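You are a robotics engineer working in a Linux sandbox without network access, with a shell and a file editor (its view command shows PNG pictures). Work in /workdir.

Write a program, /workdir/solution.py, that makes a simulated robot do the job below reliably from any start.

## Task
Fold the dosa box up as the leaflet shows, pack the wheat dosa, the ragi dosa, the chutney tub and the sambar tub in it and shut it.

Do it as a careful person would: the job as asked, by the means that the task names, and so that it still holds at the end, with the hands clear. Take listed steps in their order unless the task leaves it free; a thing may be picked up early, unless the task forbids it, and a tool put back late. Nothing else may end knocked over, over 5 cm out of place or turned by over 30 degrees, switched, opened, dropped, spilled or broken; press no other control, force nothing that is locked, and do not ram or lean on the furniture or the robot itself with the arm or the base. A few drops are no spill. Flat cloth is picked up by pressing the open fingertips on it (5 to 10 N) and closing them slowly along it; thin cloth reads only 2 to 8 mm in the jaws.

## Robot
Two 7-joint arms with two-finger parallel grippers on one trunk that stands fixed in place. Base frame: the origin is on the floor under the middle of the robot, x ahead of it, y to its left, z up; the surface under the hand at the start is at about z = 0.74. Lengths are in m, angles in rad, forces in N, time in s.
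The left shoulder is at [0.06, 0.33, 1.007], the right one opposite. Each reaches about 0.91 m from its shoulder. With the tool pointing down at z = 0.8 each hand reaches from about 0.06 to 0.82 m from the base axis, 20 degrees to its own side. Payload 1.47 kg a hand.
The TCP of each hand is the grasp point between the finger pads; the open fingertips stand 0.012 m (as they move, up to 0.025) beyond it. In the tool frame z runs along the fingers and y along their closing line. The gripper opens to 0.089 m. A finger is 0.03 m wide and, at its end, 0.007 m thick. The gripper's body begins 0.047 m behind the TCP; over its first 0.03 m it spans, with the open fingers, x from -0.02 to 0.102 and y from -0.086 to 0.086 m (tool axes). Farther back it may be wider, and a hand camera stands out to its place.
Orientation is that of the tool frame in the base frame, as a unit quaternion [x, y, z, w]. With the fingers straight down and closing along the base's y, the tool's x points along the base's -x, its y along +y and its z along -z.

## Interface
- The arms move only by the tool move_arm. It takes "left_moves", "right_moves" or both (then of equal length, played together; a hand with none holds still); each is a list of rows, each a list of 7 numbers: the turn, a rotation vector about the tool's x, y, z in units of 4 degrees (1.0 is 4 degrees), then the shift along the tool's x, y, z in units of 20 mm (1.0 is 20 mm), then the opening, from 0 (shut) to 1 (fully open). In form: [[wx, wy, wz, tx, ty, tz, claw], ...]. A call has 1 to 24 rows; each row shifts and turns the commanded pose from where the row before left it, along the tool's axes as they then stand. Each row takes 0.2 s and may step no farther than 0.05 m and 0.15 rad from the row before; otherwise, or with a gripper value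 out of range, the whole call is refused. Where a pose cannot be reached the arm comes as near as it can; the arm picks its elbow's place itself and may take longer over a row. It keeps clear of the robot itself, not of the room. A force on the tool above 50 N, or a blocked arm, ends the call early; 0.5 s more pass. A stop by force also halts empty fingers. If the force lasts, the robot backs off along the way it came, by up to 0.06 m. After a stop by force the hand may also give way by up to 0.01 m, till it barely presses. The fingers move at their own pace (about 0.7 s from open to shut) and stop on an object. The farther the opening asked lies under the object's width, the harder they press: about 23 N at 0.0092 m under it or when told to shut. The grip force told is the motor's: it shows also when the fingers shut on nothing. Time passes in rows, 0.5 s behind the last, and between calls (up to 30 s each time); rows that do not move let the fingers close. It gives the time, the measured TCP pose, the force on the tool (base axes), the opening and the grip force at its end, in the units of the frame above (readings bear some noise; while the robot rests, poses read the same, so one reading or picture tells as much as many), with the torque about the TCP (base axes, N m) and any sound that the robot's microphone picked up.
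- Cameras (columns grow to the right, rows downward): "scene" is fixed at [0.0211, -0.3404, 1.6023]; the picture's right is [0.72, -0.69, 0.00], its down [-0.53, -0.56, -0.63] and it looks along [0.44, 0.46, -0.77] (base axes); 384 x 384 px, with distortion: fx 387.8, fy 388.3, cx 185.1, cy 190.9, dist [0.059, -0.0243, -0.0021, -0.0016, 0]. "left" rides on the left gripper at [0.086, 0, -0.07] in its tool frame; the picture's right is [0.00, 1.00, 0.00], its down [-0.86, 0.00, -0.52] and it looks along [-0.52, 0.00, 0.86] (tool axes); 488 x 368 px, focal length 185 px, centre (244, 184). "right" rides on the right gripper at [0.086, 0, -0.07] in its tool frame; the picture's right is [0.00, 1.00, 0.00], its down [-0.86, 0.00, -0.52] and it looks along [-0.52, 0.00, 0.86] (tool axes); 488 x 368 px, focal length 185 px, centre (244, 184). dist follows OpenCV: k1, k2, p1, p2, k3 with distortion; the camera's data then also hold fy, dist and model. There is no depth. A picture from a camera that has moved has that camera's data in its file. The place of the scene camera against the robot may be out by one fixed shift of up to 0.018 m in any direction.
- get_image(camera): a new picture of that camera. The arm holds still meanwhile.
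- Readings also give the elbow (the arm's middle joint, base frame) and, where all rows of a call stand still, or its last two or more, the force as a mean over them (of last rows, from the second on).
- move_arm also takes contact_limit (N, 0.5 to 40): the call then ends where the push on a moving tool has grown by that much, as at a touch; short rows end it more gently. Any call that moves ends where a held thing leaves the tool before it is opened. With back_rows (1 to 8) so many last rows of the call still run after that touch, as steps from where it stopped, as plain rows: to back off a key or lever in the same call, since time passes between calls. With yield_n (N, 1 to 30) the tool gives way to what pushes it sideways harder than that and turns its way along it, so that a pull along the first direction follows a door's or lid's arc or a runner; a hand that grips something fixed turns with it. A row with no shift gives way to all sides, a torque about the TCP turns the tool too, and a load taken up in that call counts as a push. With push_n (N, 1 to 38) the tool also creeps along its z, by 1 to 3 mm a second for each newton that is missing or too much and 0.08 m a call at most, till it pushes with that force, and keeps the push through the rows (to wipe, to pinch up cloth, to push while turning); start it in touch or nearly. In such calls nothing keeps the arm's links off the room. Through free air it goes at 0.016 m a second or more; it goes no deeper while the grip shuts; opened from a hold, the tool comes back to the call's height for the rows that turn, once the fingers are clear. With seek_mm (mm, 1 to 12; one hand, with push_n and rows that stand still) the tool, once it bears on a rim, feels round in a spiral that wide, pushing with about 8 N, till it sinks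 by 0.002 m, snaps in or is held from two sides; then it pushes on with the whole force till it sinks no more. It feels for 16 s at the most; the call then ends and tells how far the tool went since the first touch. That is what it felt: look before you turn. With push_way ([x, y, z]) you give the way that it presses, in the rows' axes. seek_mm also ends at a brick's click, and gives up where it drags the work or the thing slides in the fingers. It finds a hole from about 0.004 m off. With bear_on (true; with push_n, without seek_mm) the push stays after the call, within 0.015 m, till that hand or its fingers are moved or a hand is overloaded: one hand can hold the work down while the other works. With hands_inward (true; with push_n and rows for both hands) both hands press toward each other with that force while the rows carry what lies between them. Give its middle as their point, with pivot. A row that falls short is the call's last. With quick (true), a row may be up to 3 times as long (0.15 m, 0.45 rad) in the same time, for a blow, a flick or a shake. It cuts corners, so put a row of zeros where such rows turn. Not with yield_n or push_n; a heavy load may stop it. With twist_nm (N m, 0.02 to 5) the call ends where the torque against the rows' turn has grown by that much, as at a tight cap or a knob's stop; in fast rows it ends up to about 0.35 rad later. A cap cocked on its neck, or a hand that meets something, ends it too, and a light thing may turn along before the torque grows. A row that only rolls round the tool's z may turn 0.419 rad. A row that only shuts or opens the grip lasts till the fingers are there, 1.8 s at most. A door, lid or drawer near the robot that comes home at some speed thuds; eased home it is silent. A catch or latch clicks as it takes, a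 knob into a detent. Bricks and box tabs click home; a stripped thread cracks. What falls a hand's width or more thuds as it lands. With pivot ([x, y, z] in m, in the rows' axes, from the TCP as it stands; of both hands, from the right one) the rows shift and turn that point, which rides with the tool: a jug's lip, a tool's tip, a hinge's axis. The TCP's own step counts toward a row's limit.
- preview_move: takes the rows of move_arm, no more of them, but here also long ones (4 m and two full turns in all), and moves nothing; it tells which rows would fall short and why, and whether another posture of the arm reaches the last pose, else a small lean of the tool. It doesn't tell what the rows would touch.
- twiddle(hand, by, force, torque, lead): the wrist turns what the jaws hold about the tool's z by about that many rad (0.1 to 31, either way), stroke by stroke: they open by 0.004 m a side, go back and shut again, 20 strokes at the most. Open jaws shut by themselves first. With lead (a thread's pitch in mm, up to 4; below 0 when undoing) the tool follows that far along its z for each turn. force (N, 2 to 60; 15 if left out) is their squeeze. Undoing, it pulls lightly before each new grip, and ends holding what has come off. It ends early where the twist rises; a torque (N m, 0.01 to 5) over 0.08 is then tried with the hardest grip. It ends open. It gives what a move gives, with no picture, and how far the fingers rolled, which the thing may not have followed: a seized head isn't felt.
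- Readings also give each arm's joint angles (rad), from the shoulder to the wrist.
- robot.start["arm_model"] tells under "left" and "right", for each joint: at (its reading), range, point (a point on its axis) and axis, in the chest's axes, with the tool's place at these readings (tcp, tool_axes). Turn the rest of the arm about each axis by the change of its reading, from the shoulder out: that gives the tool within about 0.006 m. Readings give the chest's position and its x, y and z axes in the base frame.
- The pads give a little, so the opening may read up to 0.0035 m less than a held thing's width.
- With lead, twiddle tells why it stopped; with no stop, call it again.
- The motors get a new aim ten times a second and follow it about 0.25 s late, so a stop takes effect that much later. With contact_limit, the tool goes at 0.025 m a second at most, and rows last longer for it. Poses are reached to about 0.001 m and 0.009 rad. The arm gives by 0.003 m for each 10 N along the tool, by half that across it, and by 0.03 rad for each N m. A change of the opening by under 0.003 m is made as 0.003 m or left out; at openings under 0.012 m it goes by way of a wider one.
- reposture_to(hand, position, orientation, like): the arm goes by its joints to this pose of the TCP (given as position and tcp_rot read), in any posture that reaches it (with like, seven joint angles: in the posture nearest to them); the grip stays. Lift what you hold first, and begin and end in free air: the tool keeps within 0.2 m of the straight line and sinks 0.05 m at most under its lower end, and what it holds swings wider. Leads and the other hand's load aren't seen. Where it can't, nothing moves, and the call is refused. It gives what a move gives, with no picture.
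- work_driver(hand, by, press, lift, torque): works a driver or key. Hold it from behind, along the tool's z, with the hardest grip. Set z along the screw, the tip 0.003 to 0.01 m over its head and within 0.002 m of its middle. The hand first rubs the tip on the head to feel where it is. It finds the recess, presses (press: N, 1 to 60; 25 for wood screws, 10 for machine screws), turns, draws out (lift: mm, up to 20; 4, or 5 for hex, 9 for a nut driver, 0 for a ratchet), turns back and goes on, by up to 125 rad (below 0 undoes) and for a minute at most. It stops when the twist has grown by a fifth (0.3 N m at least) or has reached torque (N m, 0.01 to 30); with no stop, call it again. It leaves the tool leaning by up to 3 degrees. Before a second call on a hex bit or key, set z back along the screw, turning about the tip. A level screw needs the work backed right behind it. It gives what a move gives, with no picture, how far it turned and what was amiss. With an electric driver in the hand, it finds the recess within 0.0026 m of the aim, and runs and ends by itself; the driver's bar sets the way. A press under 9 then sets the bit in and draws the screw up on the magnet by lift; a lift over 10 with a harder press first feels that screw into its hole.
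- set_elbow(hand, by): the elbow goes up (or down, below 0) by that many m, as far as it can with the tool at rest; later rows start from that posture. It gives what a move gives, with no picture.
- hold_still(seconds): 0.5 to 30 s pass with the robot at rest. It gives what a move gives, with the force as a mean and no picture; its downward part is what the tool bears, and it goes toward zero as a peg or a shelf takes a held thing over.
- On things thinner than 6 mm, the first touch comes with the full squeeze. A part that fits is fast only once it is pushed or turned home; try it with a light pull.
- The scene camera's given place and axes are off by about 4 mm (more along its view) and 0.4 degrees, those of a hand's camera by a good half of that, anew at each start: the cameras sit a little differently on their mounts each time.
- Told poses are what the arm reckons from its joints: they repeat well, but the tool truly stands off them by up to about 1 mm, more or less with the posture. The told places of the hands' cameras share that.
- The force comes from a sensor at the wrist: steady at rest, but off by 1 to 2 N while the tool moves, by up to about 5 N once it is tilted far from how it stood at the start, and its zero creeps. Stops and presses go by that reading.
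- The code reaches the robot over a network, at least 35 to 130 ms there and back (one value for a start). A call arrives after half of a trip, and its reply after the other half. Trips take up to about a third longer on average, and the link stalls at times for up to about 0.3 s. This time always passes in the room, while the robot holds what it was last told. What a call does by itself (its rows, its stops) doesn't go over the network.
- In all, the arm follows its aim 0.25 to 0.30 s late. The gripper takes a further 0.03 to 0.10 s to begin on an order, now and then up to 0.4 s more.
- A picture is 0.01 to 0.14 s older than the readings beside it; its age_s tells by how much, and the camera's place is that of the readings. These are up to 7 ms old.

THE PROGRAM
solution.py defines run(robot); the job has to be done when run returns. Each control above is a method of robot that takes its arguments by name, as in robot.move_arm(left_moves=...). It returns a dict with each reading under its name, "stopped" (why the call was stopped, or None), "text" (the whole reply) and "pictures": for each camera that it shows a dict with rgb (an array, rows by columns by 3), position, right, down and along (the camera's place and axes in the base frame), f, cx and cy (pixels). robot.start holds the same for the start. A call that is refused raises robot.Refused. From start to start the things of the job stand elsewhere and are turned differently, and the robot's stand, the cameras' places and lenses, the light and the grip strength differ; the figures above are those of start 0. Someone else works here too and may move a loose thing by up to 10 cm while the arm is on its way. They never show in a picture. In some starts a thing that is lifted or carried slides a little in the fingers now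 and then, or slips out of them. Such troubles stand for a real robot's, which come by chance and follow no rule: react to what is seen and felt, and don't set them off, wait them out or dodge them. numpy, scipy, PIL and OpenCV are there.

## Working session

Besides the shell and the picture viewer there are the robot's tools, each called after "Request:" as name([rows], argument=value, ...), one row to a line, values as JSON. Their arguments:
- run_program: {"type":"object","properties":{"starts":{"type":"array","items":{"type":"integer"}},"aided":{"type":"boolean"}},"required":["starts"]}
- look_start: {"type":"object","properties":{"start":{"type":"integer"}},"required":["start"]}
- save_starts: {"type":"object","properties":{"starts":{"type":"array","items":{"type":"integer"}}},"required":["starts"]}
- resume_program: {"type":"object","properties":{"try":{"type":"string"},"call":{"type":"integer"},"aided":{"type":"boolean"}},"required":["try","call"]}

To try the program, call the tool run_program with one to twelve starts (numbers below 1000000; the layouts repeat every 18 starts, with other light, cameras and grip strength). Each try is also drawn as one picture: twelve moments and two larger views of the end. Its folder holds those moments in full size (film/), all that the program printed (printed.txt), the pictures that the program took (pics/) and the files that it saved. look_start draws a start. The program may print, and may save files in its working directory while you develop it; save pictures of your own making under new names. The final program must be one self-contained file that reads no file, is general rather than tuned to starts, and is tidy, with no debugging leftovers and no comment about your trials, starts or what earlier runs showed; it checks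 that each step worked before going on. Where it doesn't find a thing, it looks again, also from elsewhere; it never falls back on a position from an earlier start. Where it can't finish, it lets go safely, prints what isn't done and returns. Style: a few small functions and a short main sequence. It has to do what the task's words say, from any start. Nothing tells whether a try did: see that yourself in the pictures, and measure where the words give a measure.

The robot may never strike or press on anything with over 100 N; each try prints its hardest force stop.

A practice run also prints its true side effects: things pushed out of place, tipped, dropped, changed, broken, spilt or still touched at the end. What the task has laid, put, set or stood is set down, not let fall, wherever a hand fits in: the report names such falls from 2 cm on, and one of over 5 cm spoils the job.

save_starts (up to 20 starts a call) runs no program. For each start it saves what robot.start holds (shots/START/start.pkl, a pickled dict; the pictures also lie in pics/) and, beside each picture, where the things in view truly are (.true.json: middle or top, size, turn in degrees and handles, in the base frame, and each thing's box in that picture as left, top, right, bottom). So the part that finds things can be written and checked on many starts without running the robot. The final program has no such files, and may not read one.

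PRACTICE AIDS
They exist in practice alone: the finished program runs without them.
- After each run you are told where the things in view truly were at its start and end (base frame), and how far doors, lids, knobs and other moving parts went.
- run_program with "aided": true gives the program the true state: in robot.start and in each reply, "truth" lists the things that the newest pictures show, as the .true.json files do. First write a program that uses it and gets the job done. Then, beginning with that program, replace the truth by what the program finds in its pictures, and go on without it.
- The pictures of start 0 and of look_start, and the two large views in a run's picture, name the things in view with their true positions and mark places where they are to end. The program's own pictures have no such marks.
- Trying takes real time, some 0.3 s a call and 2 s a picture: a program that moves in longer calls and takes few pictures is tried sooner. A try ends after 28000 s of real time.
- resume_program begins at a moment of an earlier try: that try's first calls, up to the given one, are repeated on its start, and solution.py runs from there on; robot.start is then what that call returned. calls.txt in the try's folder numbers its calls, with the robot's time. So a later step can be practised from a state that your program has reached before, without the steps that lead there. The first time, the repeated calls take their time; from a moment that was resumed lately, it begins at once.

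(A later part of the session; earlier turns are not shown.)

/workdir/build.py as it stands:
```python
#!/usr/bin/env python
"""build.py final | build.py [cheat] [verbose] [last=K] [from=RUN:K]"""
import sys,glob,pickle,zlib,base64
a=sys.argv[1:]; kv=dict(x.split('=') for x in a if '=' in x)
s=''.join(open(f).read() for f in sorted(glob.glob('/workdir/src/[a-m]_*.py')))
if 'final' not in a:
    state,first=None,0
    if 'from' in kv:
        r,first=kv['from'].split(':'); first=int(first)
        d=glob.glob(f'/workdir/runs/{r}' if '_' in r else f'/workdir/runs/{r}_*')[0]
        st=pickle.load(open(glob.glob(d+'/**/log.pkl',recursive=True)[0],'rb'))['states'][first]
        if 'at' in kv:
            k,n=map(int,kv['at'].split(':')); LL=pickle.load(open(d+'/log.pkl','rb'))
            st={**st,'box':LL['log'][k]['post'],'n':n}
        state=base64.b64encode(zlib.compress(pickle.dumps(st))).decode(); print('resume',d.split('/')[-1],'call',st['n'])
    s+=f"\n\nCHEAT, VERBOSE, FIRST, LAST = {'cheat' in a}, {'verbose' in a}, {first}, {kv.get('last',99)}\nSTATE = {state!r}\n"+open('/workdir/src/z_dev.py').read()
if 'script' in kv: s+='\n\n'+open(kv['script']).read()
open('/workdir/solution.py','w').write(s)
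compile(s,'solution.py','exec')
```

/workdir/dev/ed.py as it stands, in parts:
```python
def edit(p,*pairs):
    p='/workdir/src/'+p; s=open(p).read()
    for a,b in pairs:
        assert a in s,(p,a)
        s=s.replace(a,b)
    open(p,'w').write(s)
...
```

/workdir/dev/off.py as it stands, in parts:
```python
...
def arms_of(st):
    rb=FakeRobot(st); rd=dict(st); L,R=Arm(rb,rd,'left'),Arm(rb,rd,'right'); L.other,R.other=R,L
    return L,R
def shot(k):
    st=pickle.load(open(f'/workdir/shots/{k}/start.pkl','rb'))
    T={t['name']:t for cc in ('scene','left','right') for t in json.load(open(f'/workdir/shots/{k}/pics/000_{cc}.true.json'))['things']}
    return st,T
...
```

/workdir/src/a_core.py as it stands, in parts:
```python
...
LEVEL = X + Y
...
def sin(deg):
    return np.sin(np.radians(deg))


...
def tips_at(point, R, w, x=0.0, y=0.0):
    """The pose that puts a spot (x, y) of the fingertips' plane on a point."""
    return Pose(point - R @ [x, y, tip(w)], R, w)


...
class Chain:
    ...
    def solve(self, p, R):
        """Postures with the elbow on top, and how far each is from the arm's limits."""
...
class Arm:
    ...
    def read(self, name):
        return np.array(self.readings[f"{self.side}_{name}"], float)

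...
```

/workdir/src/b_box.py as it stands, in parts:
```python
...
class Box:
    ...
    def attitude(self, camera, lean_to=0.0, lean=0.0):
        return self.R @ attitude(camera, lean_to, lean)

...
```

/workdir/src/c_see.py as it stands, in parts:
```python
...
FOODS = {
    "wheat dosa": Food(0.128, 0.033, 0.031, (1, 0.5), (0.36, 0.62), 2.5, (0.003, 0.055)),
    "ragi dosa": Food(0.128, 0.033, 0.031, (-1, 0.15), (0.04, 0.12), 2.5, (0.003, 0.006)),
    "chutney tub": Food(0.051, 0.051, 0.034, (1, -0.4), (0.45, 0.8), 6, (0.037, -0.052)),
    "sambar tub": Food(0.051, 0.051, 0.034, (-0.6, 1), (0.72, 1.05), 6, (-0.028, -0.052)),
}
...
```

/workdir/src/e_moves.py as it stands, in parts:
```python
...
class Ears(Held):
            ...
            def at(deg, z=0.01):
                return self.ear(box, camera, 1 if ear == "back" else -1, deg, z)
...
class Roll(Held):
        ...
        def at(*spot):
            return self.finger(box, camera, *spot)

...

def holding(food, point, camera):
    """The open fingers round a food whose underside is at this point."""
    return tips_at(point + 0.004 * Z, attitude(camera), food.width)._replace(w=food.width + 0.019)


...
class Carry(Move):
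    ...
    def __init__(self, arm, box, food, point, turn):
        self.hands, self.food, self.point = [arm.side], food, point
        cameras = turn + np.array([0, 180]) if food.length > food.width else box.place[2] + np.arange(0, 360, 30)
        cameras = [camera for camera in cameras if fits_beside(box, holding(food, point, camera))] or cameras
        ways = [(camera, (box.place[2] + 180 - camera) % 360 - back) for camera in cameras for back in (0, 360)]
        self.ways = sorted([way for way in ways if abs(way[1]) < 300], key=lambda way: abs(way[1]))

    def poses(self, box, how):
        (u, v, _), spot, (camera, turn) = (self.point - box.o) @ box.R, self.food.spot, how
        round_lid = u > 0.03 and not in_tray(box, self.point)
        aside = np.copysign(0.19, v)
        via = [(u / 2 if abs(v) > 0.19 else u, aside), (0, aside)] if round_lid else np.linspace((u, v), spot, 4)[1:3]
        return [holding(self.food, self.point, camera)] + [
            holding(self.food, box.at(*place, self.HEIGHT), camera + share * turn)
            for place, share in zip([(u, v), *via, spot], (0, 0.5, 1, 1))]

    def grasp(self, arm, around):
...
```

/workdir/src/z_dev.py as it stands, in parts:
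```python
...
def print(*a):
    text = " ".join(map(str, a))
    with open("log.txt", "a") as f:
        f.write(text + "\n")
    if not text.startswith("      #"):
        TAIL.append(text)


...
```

```bash
cd /workdir && cat dev/off.py dev/plan_test.py dev/ed.py; ls dev; ls shots | head -50
```

```text
"""offline helpers: run the program's vision on saved pictures"""
import json,pickle,glob,sys,time
for _f in sorted(glob.glob('/workdir/src/[a-m]_*.py')): exec(open(_f).read())
np.set_printoptions(suppress=True,linewidth=160)
class FakeRobot:
    class Refused(Exception): pass
    def __init__(self,start): self.start=start
    def get_image(self,camera): return {'pictures':self.start['pictures'],'text':''}
def arms_of(st):
    rb=FakeRobot(st); rd=dict(st); L,R=Arm(rb,rd,'left'),Arm(rb,rd,'right'); L.other,R.other=R,L
    return L,R
def shot(k):
    st=pickle.load(open(f'/workdir/shots/{k}/start.pkl','rb'))
    T={t['name']:t for cc in ('scene','left','right') for t in json.load(open(f'/workdir/shots/{k}/pics/000_{cc}.true.json'))['things']}
    return st,T
def draw(view,box,rgb,k=2,marks=True):
    im=cv2.resize(np.ascontiguousarray(rgb[...,::-1]),None,fx=k,fy=k,interpolation=cv2.INTER_CUBIC)
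    pt=lambda p:tuple(np.round((p+.5)*k-.5).astype(int).tolist())
    P=box.rim(); s=view.shows(P)
    for p in view.pixels(P)[s]: cv2.circle(im,pt(p),1,(255,0,0),-1)
    if marks:
        for p in matches(view,box,3)[2]: cv2.circle(im,pt(p),1,(0,0,255),-1)
    return im
def sheet(ims,cols,out='/tmp/m.png'):
    ims=list(ims)+[ims[0]*0]*(-len(ims)%cols)
    cv2.imwrite(out,np.vstack([np.hstack(ims[i:i+cols]) for i in range(0,len(ims),cols)]))
def load(run):
    d=glob.glob(f'/workdir/runs/{run}')[0] if '_' in run else glob.glob(f'/workdir/runs/{run}_*')[0]
    return pickle.load(open(d+'/log.pkl','rb'))
def cell_of(L,k):
    st=L['states'][k]; c=Cell(FakeRobot({**L['start'],**st['start']}))
    c.box=Box(*st['box'])
    if st['room']: c.room=Room.__new__(Room); vars(c.room).update(st['room'])
    for a,(m,w) in zip(c.arms,st['arms']): a.mount=m
    return c
def view_of(L,i,mounts=None):
    p=L['pics'][i]; pic={**p['picture'],'rgb':cv2.imdecode(p['picture']['rgb'],1)}
    st={**L['start'],**p['readings'],'pictures':{p['side']:pic}}
    arms=dict(zip(HALVES,arms_of(st))); a=arms[p['side']]
    if mounts: a.mount=mounts[p['side']]
    if 'white' not in L: L['white']={}
    if p['side'] not in L['white']:
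        L['white'][p['side']]=None
        L['white'][p['side']]=view_of(L,[q['side'] for q in L['pics']].index(p['side'])).arm.white
    a.white=L['white'][p['side']]
    v=View(a); v.rgb=pic['rgb']; v.truth=p['truth']
    return v
def entry(L,k):
    e=L['log'][k]; return e,[view_of(L,i,e['mounts']) for i in e['pics']]
def plan_map(cell,boxes,size=2):
    r=cell.room; im=np.full(r.board.shape+(3,),255,np.uint8); im[r.board<0]=(80,140,200); im[r.tall<0]=(90,90,90)
    im[Room.CELLS[...,0]<r.front]=(200,200,200)
    im=cv2.resize(im,None,fx=size,fy=size,interpolation=cv2.INTER_NEAREST)
    for b,col in zip(boxes,[(0,0,0),(0,0,255),(0,160,0),(255,0,0),(255,0,255)]):
        for p in b.rim():
            i,j=((p-Room.CELLS[0,0])/Room.CELL*size)[:2]; cv2.circle(im,(int(j),int(i)),0,col,-1)
    return np.ascontiguousarray(im[::-1,::-1][20*size:200*size,50*size:-50*size])
exec(open('/workdir/dev/off.py').read())
from multiprocessing import Pool
def one(run):
    L=load(run); c=cell_of(L,min(k for k in L['states'] if k>0)); boxes=[c.box]; out=[run+' %s front %.2f\n  '%(c.box.place.round(2),c.room.front)]
    def room(moves):
        for _ in range(4):
            t=time.time(); g=place_for(c,moves)
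            if apart(g,c.box.place)>.006:
                S=[Slide(c.box,c.box.place+s*(g-c.box.place)) for s in (1,.7,.4)]; s=max(S,key=lambda s:min(choose(c,s)[0],0))
                out.append('[%.2f %.2f %.0f; %.0f %ds]'%(*s.goal,choose(c,s)[0]*1000,time.time()-t)); c.box=s.outcome(c.box); boxes.append(c.box)
            if apart(g,c.box.place)<.012: return
    def do(m,later=()):
        if c.box.can_slide() and choose(c,m)[0]<.002: room([m,*later])
        mg,arm,how,aid=choose(c,m); out.append('%s %.0f%s'%(getattr(m,'name',type(m).__name__),mg*1000,arm and arm.side[0])); c.box=m.outcome(c.box)
    def wk(ms):
        room(ms)
        for k,m in enumerate(ms): do(m,ms[k+1:])
    try:
        first, second = sorted(map(side, HALVES), key=lambda move: -choose(c, move)[0]); do(first)
        wk([second,*map(Ears,HALVES),front(),Roll()]); wk([Tip(88,36),*map(wing,HALVES),flap(),Tip(0)])
        arm=min(c.arms, key=lambda arm: np.linalg.norm(arm.chain.shoulder - c.room.board_middle))
        room([Lay(arm),Shut()])
        for n,f in FOODS.items():
            T=[p['truth'][n] for p in L['pics'] if n in p['truth']][0]
            out.append('%s %.0f'%(n[:3],1000*choose(c,Carry(arm,c.box,f,np.r_[T['centre'][:2],.75],T['yaw']))[0]))
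        do(Shut())
    except Trouble as e: out.append('TROUBLE %s'%e)
    print(' '.join(out),flush=True)
    return plan_map(c,boxes)
sheet(Pool(2).map(one,sys.argv[1:],1),3)
def edit(p,*pairs):
    p='/workdir/src/'+p; s=open(p).read()
    for a,b in pairs:
        assert a in s,(p,a)
        s=s.replace(a,b)
    open(p,'w').write(s)
def between(p,a,b,new):
    p='/workdir/src/'+p; s=open(p).read(); i=s.index(a); j=s.index(b,i) if b else len(s)
    open(p,'w').write(s[:i]+new+s[j:])
ed.py
food_test.py
geo.py
kin.py
lay.py
model.py
mont.py
motion.py
off.py
plan_test.py
prim.py
s1.py
scan_test.py
shut.py
start0.py
t1.py
t10.py
t11.py
t12.py
t13.py
t14.py
t15.py
t16.py
t17.py
t18.py
t19.py
t2.py
t20.py
t21.py
t22.py
t23.py
t24.py
t25.py
t26.py
t27.py
t28.py
t29.py
t3.py
t30.py
t4.py
t5.py
t6.py
t7.py
t8.py
t9.py
track_test.py
trav.py
0
1
10
11
12
13
14
15
16
17
2
3
4
5
6
7
8
9
```

```bash
cd /workdir && cat > /tmp/t.py <<'E'
exec(open('/workdir/dev/off.py').read())
for k in range(18):
    st,T=shot(k); L,R=arms_of(st)
    out=[]
    for n in FOODS:
        if n in T:
            t=T[n]; c=np.array(t['centre']); d=(c-R.chain.shoulder)[:2]
            out.append('%s (%.2f %.2f) d%.2f rel%4.0f'%(n[:3],c[0],c[1],np.linalg.norm(d),(t['yaw']-np.degrees(np.arctan2(d[1],d[0]))+90)%180-90))
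    b=T.get('dosa box'); print(k,np.round(b['centre'][:2],2),round(b['yaw']+90),' | '.join(out))
for z in (.76,.82,.9,.94,1.0):
    ds=np.arange(.55,.8,.005); p=np.array([R.chain.shoulder*LEVEL+d*X+z*Z for d in ds]); q,m=R.chain.solve(p,np.array([attitude(180-40)]*len(ds)))
    print(z, ds[m>0].max())
E
python /tmp/t.py; ls runs | tail -30
```

```text
0 [0.45 0.21] -15 whe (0.41 -0.05) d0.45 rel -19 | rag (0.43 -0.12) d0.43 rel -16 | chu (0.50 -0.20) d0.46 rel  -1 | sam (0.41 -0.22) d0.37 rel  -1
1 [0.57 0.18] 98 whe (0.76 -0.18) d0.71 rel -89 | rag (0.69 -0.19) d0.64 rel  86 | chu (0.60 -0.25) d0.55 rel -88 | sam (0.59 -0.16) d0.55 rel  83
2 [0.45 0.2 ] -33 whe (0.58 -0.20) d0.54 rel  56 | rag (0.52 -0.17) d0.48 rel  46 | chu (0.41 -0.18) d0.38 rel  44 | sam (0.45 -0.10) d0.45 rel  36
3 [0.48 0.21] -1 whe (0.35 -0.21) d0.32 rel -38 | rag (0.37 -0.14) d0.37 rel -51 | chu (0.36 -0.04) d0.42 rel -62 | sam (0.45 -0.07) d0.47 rel -52
4 [0.55 0.22] -13 whe (0.57 -0.08) d0.57 rel -49 | rag (0.54 -0.14) d0.51 rel -49 | chu (0.54 -0.25) d0.49 rel -36 | sam (0.46 -0.21) d0.42 rel -43
5 [0.54 0.16] 6 whe (0.43 -0.05) d0.46 rel -28 | rag (0.44 -0.12) d0.43 rel -25 | chu (0.49 -0.21) d0.44 rel  -9 | sam (0.40 -0.22) d0.36 rel -12
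6 [0.51 0.19] -28 whe (0.64 -0.09) d0.63 rel -57 | rag (0.60 -0.15) d0.57 rel -58 | chu (0.58 -0.25) d0.52 rel -47 | sam (0.51 -0.20) d0.47 rel -55
7 [0.48 0.21] -32 whe (0.47 -0.07) d0.49 rel -18 | rag (0.49 -0.13) d0.47 rel -15 | chu (0.55 -0.22) d0.50 rel  -1 | sam (0.46 -0.23) d0.41 rel  -1
8 [0.39 0.2 ] -7 whe (0.36 -0.10) d0.38 rel  37 | rag (0.43 -0.12) d0.42 rel  40 | chu (0.53 -0.10) d0.52 rel  46 | sam (0.50 -0.19) d0.46 rel  54
9 [0.43 0.2 ] -2 whe (0.49 -0.23) d0.44 rel   4 | rag (0.47 -0.16) d0.45 rel -10 | chu (0.41 -0.08) d0.43 rel -22 | sam (0.49 -0.06) d0.51 rel -18
10 [0.43 0.11] -12 whe (0.51 -0.38) d0.45 rel  19 | rag (0.50 -0.31) d0.44 rel   5 | chu (0.44 -0.23) d0.39 rel  -6 | sam (0.53 -0.21) d0.48 rel  -5
11 [0.49 0.18] 2 whe (0.43 -0.22) d0.38 rel -30 | rag (0.45 -0.15) d0.43 rel -43 | chu (0.43 -0.05) d0.46 rel -53 | sam (0.52 -0.07) d0.52 rel -45
12 [0.47 0.2 ] -3 whe (0.43 -0.06) d0.46 rel -12 | rag (0.45 -0.12) d0.44 rel  -8 | chu (0.53 -0.19) d0.49 rel   5 | sam (0.45 -0.23) d0.40 rel   7
13 [0.46 0.16] -12 whe (0.50 -0.25) d0.44 rel -16 | rag (0.51 -0.18) d0.47 rel -29 | chu (0.48 -0.08) d0.49 rel -39 | sam (0.57 -0.10) d0.56 rel -33
14 [0.44 0.01] 5 whe (0.51 -0.37) d0.45 rel  56 | rag (0.46 -0.32) d0.40 rel  44 | chu (0.36 -0.29) d0.30 rel  40 | sam (0.42 -0.22) d0.38 rel  31
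15 [0.49 0.16] -10 whe (0.54 -0.18) d0.50 rel  75 | rag (0.47 -0.18) d0.43 rel  67 | chu (0.37 -0.22) d0.33 rel  71 | sam (0.37 -0.13) d0.37 rel  58
16 [0.44 0.14] -16 whe (0.35 -0.20) d0.32 rel  42 | rag (0.42 -0.23) d0.37 rel  45 | chu (0.52 -0.23) d0.47 rel  51 | sam (0.48 -0.31) d0.42 rel  60
17 [0.52 0.2 ] -28 whe (0.40 -0.22) d0.35 rel -52 | rag (0.44 -0.17) d0.41 rel -63 | chu (0.46 -0.06) d0.48 rel -71 | sam (0.53 -0.12) d0.52 rel -61
0.76 0.7050000000000002
0.82 0.7050000000000002
0.9 0.6900000000000002
0.94 0.6800000000000002
1.0 0.6600000000000001
036_start0
037_start0
038_start0
039_start0
040_start0
041_start0
042_start0
043_start0
044_start0
045_start0
046_start0
046_start1
046_start6
047_start0
047_start2
047_start3
047_start6
048_start0
048_start2
048_start3
048_start4
048_start5
048_start7
049_start7
050_start7
051_start7
052_start0
052_start3
052_start8
052_start9
```

```bash
cd /workdir && cat > /tmp/e.py <<'E'
exec(open('/workdir/dev/ed.py').read())
edit('e_moves.py',
('''def holding(food, point, camera):
    """The open fingers round a food whose underside is at this point."""
    return tips_at(point + 0.004 * Z, attitude(camera), food.width)._replace(w=food.width + 0.019)
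''','''def holding(food, point, camera, lean_to=0.0, lean=0.0):
    """The open fingers round a food whose underside is at this point."""
    tips = point + (0.004 + 0.02 * sin(lean)) * Z
    return tips_at(tips, attitude(camera, lean_to, lean), food.width)._replace(w=food.width + 0.019)
'''),
('''        self.hands, self.food, self.point = [arm.side], food, point
''','''        self.hands, self.food, self.point = [arm.side], food, point
        x, y, _ = arm.chain.shoulder - point
        self.lean = np.degrees(np.arctan2(y, x)), np.interp(np.hypot(x, y), (0.66, 0.76), (0, 18))  # to reach far
'''),
('''        return [holding(self.food, self.point, camera)] + [
            holding(self.food, box.at(*place, self.HEIGHT), camera + share * turn)
            for place, share in zip([(u, v), *via, spot], (0, 0.5, 1, 1))]
''','''        return [holding(self.food, point, camera, *self.lean) for point in (self.point, box.at(u, v, self.HEIGHT))] + [
            holding(self.food, box.at(*place, self.HEIGHT), camera + share * turn)
            for place, share in zip([*via, spot], (0.5, 1, 1))]
'''))
E
python /tmp/e.py && OMP_NUM_THREADS=1 python dev/plan_test.py 046_start1 046_start6
```

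```text
046_start6 [  0.51   0.19 -28.13] front 0.27
   left side 30l [0.51 0.20 -28; 30 10s] right side 27r Ears 17l Ears 21r front wall 17l Roll 19l [0.44 0.36 -61; 30 6s] Tip 25l left wing 21l right wing 25r flap 18r Tip 27l [0.38 0.19 23; 28 2s] whe 26 rag 26 chu 21 sam 30 Shut 15l
046_start1 [ 0.57  0.18 98.07] front 0.41
   right side 10l [0.50 0.03 20; 30 16s] left side 25l Ears 16l Ears 13r [0.50 0.10 80; 30 4s] front wall 16r Roll 24r [0.49 0.05 20; 30 6s] Tip 23l left wing 16l [0.59 -0.03 104; 30 4s] right wing 16l flap 30l Tip 30r [0.51 0.04 89; 30 1s] whe 28 rag 30 chu 30 sam 30 Shut 30l
```

```bash
cd /workdir && ./build.py
```

```text
(no output)
```

Request:
run_program(starts=[0,1,2,4,8,9,10,11,12,14,15,16], aided=true)

```text
start 0: the program ran to its end; ended at 772 s after 434 calls; force stops 0; side effects: none; picture: runs/053_start0/film.png
truly, at the start (base frame, m): dosa box middle [0.447, 0.21, 0.741], turned -105.0 degrees; wheat dosa middle [0.412, -0.051, 0.765], turned -161.0 degrees; dosa box inside top [0.448, 0.209, 0.743], turned -105.0 degrees; ragi dosa middle [0.431, -0.118, 0.765], turned -166.0 degrees; chutney tub middle [0.501, -0.195, 0.767], turned -164.0 degrees; sambar tub middle [0.414, -0.221, 0.767], turned -164.0 degrees; dosa box left back ear middle [0.586, 0.302, 0.741], turned to 0.0 degrees (shut 90.0, open 0.0); dosa box back wall middle [0.554, 0.181, 0.741], turned to -0.0 degrees (shut 90.0, open 0.0); dosa box left lid wing middle [0.688, 0.264, 0.741], turned to 0.0 degrees (shut 90.0, open 0.0); dosa box lid middle [0.656, 0.154, 0.741], turned to 0.0 degrees (shut 90.0, open 0.0); dosa box left side middle [0.479, 0.331, 0.741], turned to 0.0 degrees (shut 90.0, open 0.0); parts board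 middle [0.438, -0.141, 0.745], turned -164.0 degrees; dosa box right back ear middle [0.521, 0.06, 0.741], turned to 0.0 degrees (shut 90.0, open 0.0); dosa box lid flap middle [0.753, 0.127, 0.741], turned to 0.0 degrees (shut 90.0, open 0.0); dosa box right lid wing middle [0.629, 0.041, 0.741], turned to 0.0 degrees (shut 90.0, open 0.0); dosa box right side middle [0.414, 0.088, 0.741], turned to 0.0 degrees (shut 90.0, open 0.0)
truly, at the end (base frame, m): dosa box inside top [0.37, 0.167, 0.743], turned -71.0 degrees; dosa box wall top middle [0.29, 0.139, 0.79], turned to 89.7 degrees (shut 90.0, open 0.0); dosa box lid middle [0.374, 0.168, 0.787], turned to 92.1 degrees (shut 90.0, open 0.0); dosa box back wall middle [0.451, 0.195, 0.766], turned to 89.8 degrees (shut 90.0, open 0.0); dosa box front wall middle [0.287, 0.138, 0.766], turned to 89.4 degrees (shut 90.0, open 0.0); dosa box inner wall middle [0.293, 0.14, 0.766], turned to 89.5 degrees (shut 90.0, open 0.0); dosa box lid flap middle [0.297, 0.142, 0.764], turned to 88.1 degrees (shut 90.0, open 0.0); dosa box right front ear middle [0.314, 0.071, 0.766], turned to 89.6 degrees (shut 90.0, open 0.0); dosa box right lid wing middle [0.403, 0.075, 0.768], turned to 87.8 degrees (shut 90.0, open 0.0); dosa box right side middle [0.402, 0.07, 0.766], turned to 89.5 degrees (shut 90.0, open 0.0); dosa box left side middle [0.335, 0.263, 0.766], turned to 89.4 degrees (shut 90.0, open 0.0); parts board middle [0.437, -0.141, 0.745], turned -163.0 degrees
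truly, parts that move: dosa box left back ear turns from 90 (shut) to 0 (open) degrees: 0 at the start, -30.7 to 151.9 on the way, 89.9 at the end; dosa box back wall turns from 90 (shut) to 0 (open) degrees: -0 at the start, -0 to 90.5 on the way, 89.8 at the end; dosa box left lid wing turns from 90 (shut) to 0 (open) degrees: 0 at the start, 0 to 150.5 on the way, 87.8 at the end; dosa box lid turns from 90 (shut) to 0 (open) degrees: 0 at the start, -1.2 to 92.1 on the way, 92.1 at the end; dosa box left side turns from 90 (shut) to 0 (open) degrees: 0 at the start, 0 to 147.4 on the way, 89.4 at the end; dosa box right back ear turns from 90 (shut) to 0 (open) degrees: 0 at the start, -36 to 144.6 on the way, 89.6 at the end; dosa box lid flap turns from 90 (shut) to 0 (open) degrees: 0 at the start, 0 to 126.2 on the way, 88.1 at the end; dosa box right lid wing turns from 90 (shut) to 0 (open) degrees: 0 at the start, 0 to 148.8 on the way, 87.8 at the end
== finished (#434 t771) mounts [array([ 1.7,  2. ,  1.8,  2.7, -0.5, -1.3]), array([0.8, 1.1, 0.8, 1. , 1.8, 2.4])]

start 1: the program ran to its end; ended at 942 s after 513 calls; force stops 0; side effects: none; picture: runs/053_start1/film.png
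truly, at the start (base frame, m): dosa box middle [0.571, 0.182, 0.741], turned 8.0 degrees; wheat dosa middle [0.756, -0.179, 0.765], turned 103.0 degrees; dosa box inside top [0.571, 0.184, 0.743], turned 8.0 degrees; ragi dosa middle [0.688, -0.191, 0.765], turned 98.0 degrees; chutney tub middle [0.603, -0.252, 0.767], turned 100.0 degrees; sambar tub middle [0.587, -0.164, 0.767], turned 100.0 degrees; dosa box left side middle [0.447, 0.165, 0.741], turned to 0.0 degrees (shut 90.0, open 0.0); dosa box left back ear middle [0.432, 0.274, 0.741], turned to 0.0 degrees (shut 90.0, open 0.0); dosa box left front ear middle [0.463, 0.053, 0.741], turned to -0.0 degrees (shut 90.0, open 0.0); dosa box back wall middle [0.556, 0.292, 0.741], turned to -0.0 degrees (shut 90.0, open 0.0); dosa box front wall middle [0.587, 0.072, 0.741], turned to -0.0 degrees (shut 90.0, open 0.0); dosa box wall top middle [0.59, 0.045, 0.741], turned to -0.0 degrees (shut 90.0, open 0.0); dosa box left lid wing middle [0.426, 0.383, 0.741], turned to 0.0 degrees (shut 90.0, open 0.0); dosa box inner wall middle [0.594, 0.019, 0.741], turned to -0.0 degrees (shut 90.0, open 0.0); dosa box lid middle [0.541, 0.396, 0.741], turned to 0.0 degrees (shut 90.0, open 0.0); dosa box right side middle [0.696, 0.2, 0.741], turned to 0.0 degrees (shut 90.0, open 0.0)
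truly, at the end (base frame, m): dosa box middle [0.526, 0.057, 0.741], turned -2.0 degrees; wheat dosa middle [0.466, 0.067, 0.758], turned 88.0 degrees; dosa box inside top [0.526, 0.059, 0.743], turned -2.0 degrees; ragi dosa middle [0.519, 0.066, 0.758], turned 88.0 degrees; chutney tub middle [0.61, -0.253, 0.767], turned 101.0 degrees; sambar tub middle [0.574, -0.191, 0.767], turned 103.0 degrees; dosa box left lid wing middle [0.434, 0.254, 0.822], turned to 88.9 degrees (shut 90.0, open 0.0); dosa box lid flap middle [0.533, 0.328, 0.862], turned to 64.8 degrees (shut 90.0, open 0.0); dosa box lid middle [0.531, 0.257, 0.804], turned to -1.0 degrees (shut 90.0, open 0.0); dosa box left back ear middle [0.453, 0.145, 0.765], turned to 84.6 degrees (shut 90.0, open 0.0); dosa box left side middle [0.424, 0.06, 0.766], turned to 89.9 degrees (shut 90.0, open 0.0); dosa box back wall middle [0.529, 0.165, 0.753], turned to 29.4 degrees (shut 90.0, open 0.0); dosa box right lid wing middle [0.628, 0.249, 0.822], turned to 88.9 degrees (shut 90.0, open 0.0); dosa box wall top middle [0.523, -0.026, 0.79], turned to 89.5 degrees (shut 90.0, open 0.0); dosa box front wall middle [0.523, -0.03, 0.766], turned to 89.4 degrees (shut 90.0, open 0.0); dosa box inner wall middle [0.523, -0.023, 0.766], turned to 89.6 degrees (shut 90.0, open 0.0)
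truly, parts that move: dosa box left side turns from 90 (shut) to 0 (open) degrees: 0 at the start, 0 to 149.3 on the way, 89.9 at the end; dosa box left back ear turns from 90 (shut) to 0 (open) degrees: 0 at the start, -39 to 145.4 on the way, 84.6 at the end; dosa box left front ear turns from 90 (shut) to 0 (open) degrees: -0 at the start, -39.1 to 143.3 on the way, 89.6 at the end; dosa box back wall turns from 90 (shut) to 0 (open) degrees: -0 at the start, -0.1 to 85.9 on the way, 29.4 at the end; dosa box front wall turns from 90 (shut) to 0 (open) degrees: -0 at the start, -0 to 90.7 on the way, 89.4 at the end; dosa box wall top turns from 90 (shut) to 0 (open) degrees: -0 at the start, -0 to 97.3 on the way, 89.5 at the end; dosa box left lid wing turns from 90 (shut) to 0 (open) degrees: 0 at the start, 0 to 152.3 on the way, 88.9 at the end; dosa box inner wall turns from 90 (shut) to 0 (open) degrees: -0 at the start, -0 to 110.2 on the way, 89.6 at the end
Trying again: the box has strayed
Trying again: the hand cannot get at the food
Trying again: the hand cannot get at the food
Trying again: the hand cannot get at the food
Trying again: the box has strayed
STOPPED: the chutney tub does not get into the box

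start 2: the program ran to its end; ended at 755 s after 434 calls; force stops 0; side effects: none; picture: runs/053_start2/film.png
truly, at the start (base frame, m): dosa box middle [0.449, 0.196, 0.741], turned -123.0 degrees; wheat dosa middle [0.581, -0.2, 0.765], turned 70.0 degrees; dosa box inside top [0.45, 0.196, 0.743], turned -123.0 degrees; ragi dosa middle [0.517, -0.173, 0.765], turned 65.0 degrees; chutney tub middle [0.413, -0.179, 0.767], turned 67.0 degrees; sambar tub middle [0.447, -0.096, 0.767], turned 67.0 degrees; parts board middle [0.495, -0.164, 0.745], turned 67.0 degrees; dosa box right side middle [0.381, 0.091, 0.741], turned to 0.0 degrees (shut 90.0, open 0.0); dosa box front wall middle [0.356, 0.257, 0.741], turned to -0.0 degrees (shut 90.0, open 0.0); dosa box back wall middle [0.542, 0.136, 0.741], turned to -0.0 degrees (shut 90.0, open 0.0); dosa box wall top middle [0.333, 0.271, 0.741], turned to -0.0 degrees (shut 90.0, open 0.0); dosa box right back ear middle [0.474, 0.031, 0.741], turned to 0.0 degrees (shut 90.0, open 0.0); dosa box right front ear middle [0.286, 0.152, 0.741], turned to -0.0 degrees (shut 90.0, open 0.0); dosa box left side middle [0.517, 0.302, 0.741], turned to 0.0 degrees (shut 90.0, open 0.0); dosa box inner wall middle [0.31, 0.286, 0.741], turned to -0.0 degrees (shut 90.0, open 0.0); dosa box left back ear middle [0.61, 0.242, 0.741], turned to 0.0 degrees (shut 90.0, open 0.0)
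truly, at the end (base frame, m): dosa box inside top [0.361, 0.19, 0.743], turned -68.0 degrees; dosa box wall top middle [0.282, 0.159, 0.79], turned to 88.5 degrees (shut 90.0, open 0.0); dosa box lid middle [0.366, 0.192, 0.787], turned to 94.3 degrees (shut 90.0, open 0.0); dosa box back wall middle [0.441, 0.222, 0.766], turned to 87.7 degrees (shut 90.0, open 0.0); dosa box front wall middle [0.279, 0.158, 0.766], turned to 89.4 degrees (shut 90.0, open 0.0); dosa box inner wall middle [0.285, 0.16, 0.766], turned to 90.6 degrees (shut 90.0, open 0.0); dosa box lid flap middle [0.289, 0.162, 0.764], turned to 85.4 degrees (shut 90.0, open 0.0); dosa box right front ear middle [0.309, 0.092, 0.766], turned to 89.6 degrees (shut 90.0, open 0.0); dosa box right lid wing middle [0.4, 0.101, 0.768], turned to 87.8 degrees (shut 90.0, open 0.0); dosa box right side middle [0.397, 0.095, 0.766], turned to 89.8 degrees (shut 90.0, open 0.0); dosa box left side middle [0.322, 0.284, 0.766], turned to 90.0 degrees (shut 90.0, open 0.0); parts board middle [0.495, -0.164, 0.745], turned 67.0 degrees
truly, parts that move: dosa box right side turns from 90 (shut) to 0 (open) degrees: 0 at the start, 0 to 146.7 on the way, 89.8 at the end; dosa box front wall turns from 90 (shut) to 0 (open) degrees: -0 at the start, -0 to 90.6 on the way, 89.4 at the end; dosa box back wall turns from 90 (shut) to 0 (open) degrees: -0 at the start, -0 to 90.5 on the way, 87.7 at the end; dosa box wall top turns from 90 (shut) to 0 (open) degrees: -0 at the start, -0 to 98.2 on the way, 88.5 at the end; dosa box right back ear turns from 90 (shut) to 0 (open) degrees: 0 at the start, -27.9 to 146.4 on the way, 89.4 at the end; dosa box right front ear turns from 90 (shut) to 0 (open) degrees: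 -0 at the start, -27.9 to 149.3 on the way, 89.6 at the end; dosa box left side turns from 90 (shut) to 0 (open) degrees: 0 at the start, 0 to 146.7 on the way, 90 at the end; dosa box inner wall turns from 90 (shut) to 0 (open) degrees: -0 at the start, -0 to 109.1 on the way, 90.6 at the end
== finished (#434 t755) mounts [array([ 2.1,  4.3, -3. ,  4.1, -3.3, -1.8]), array([ 2.6,  1.5,  0.6, -0.3, -0.2,  1.4])]

start 4: the program ran to its end; ended at 808 s after 457 calls; force stops 0; side effects: none; picture: runs/053_start4/film.png
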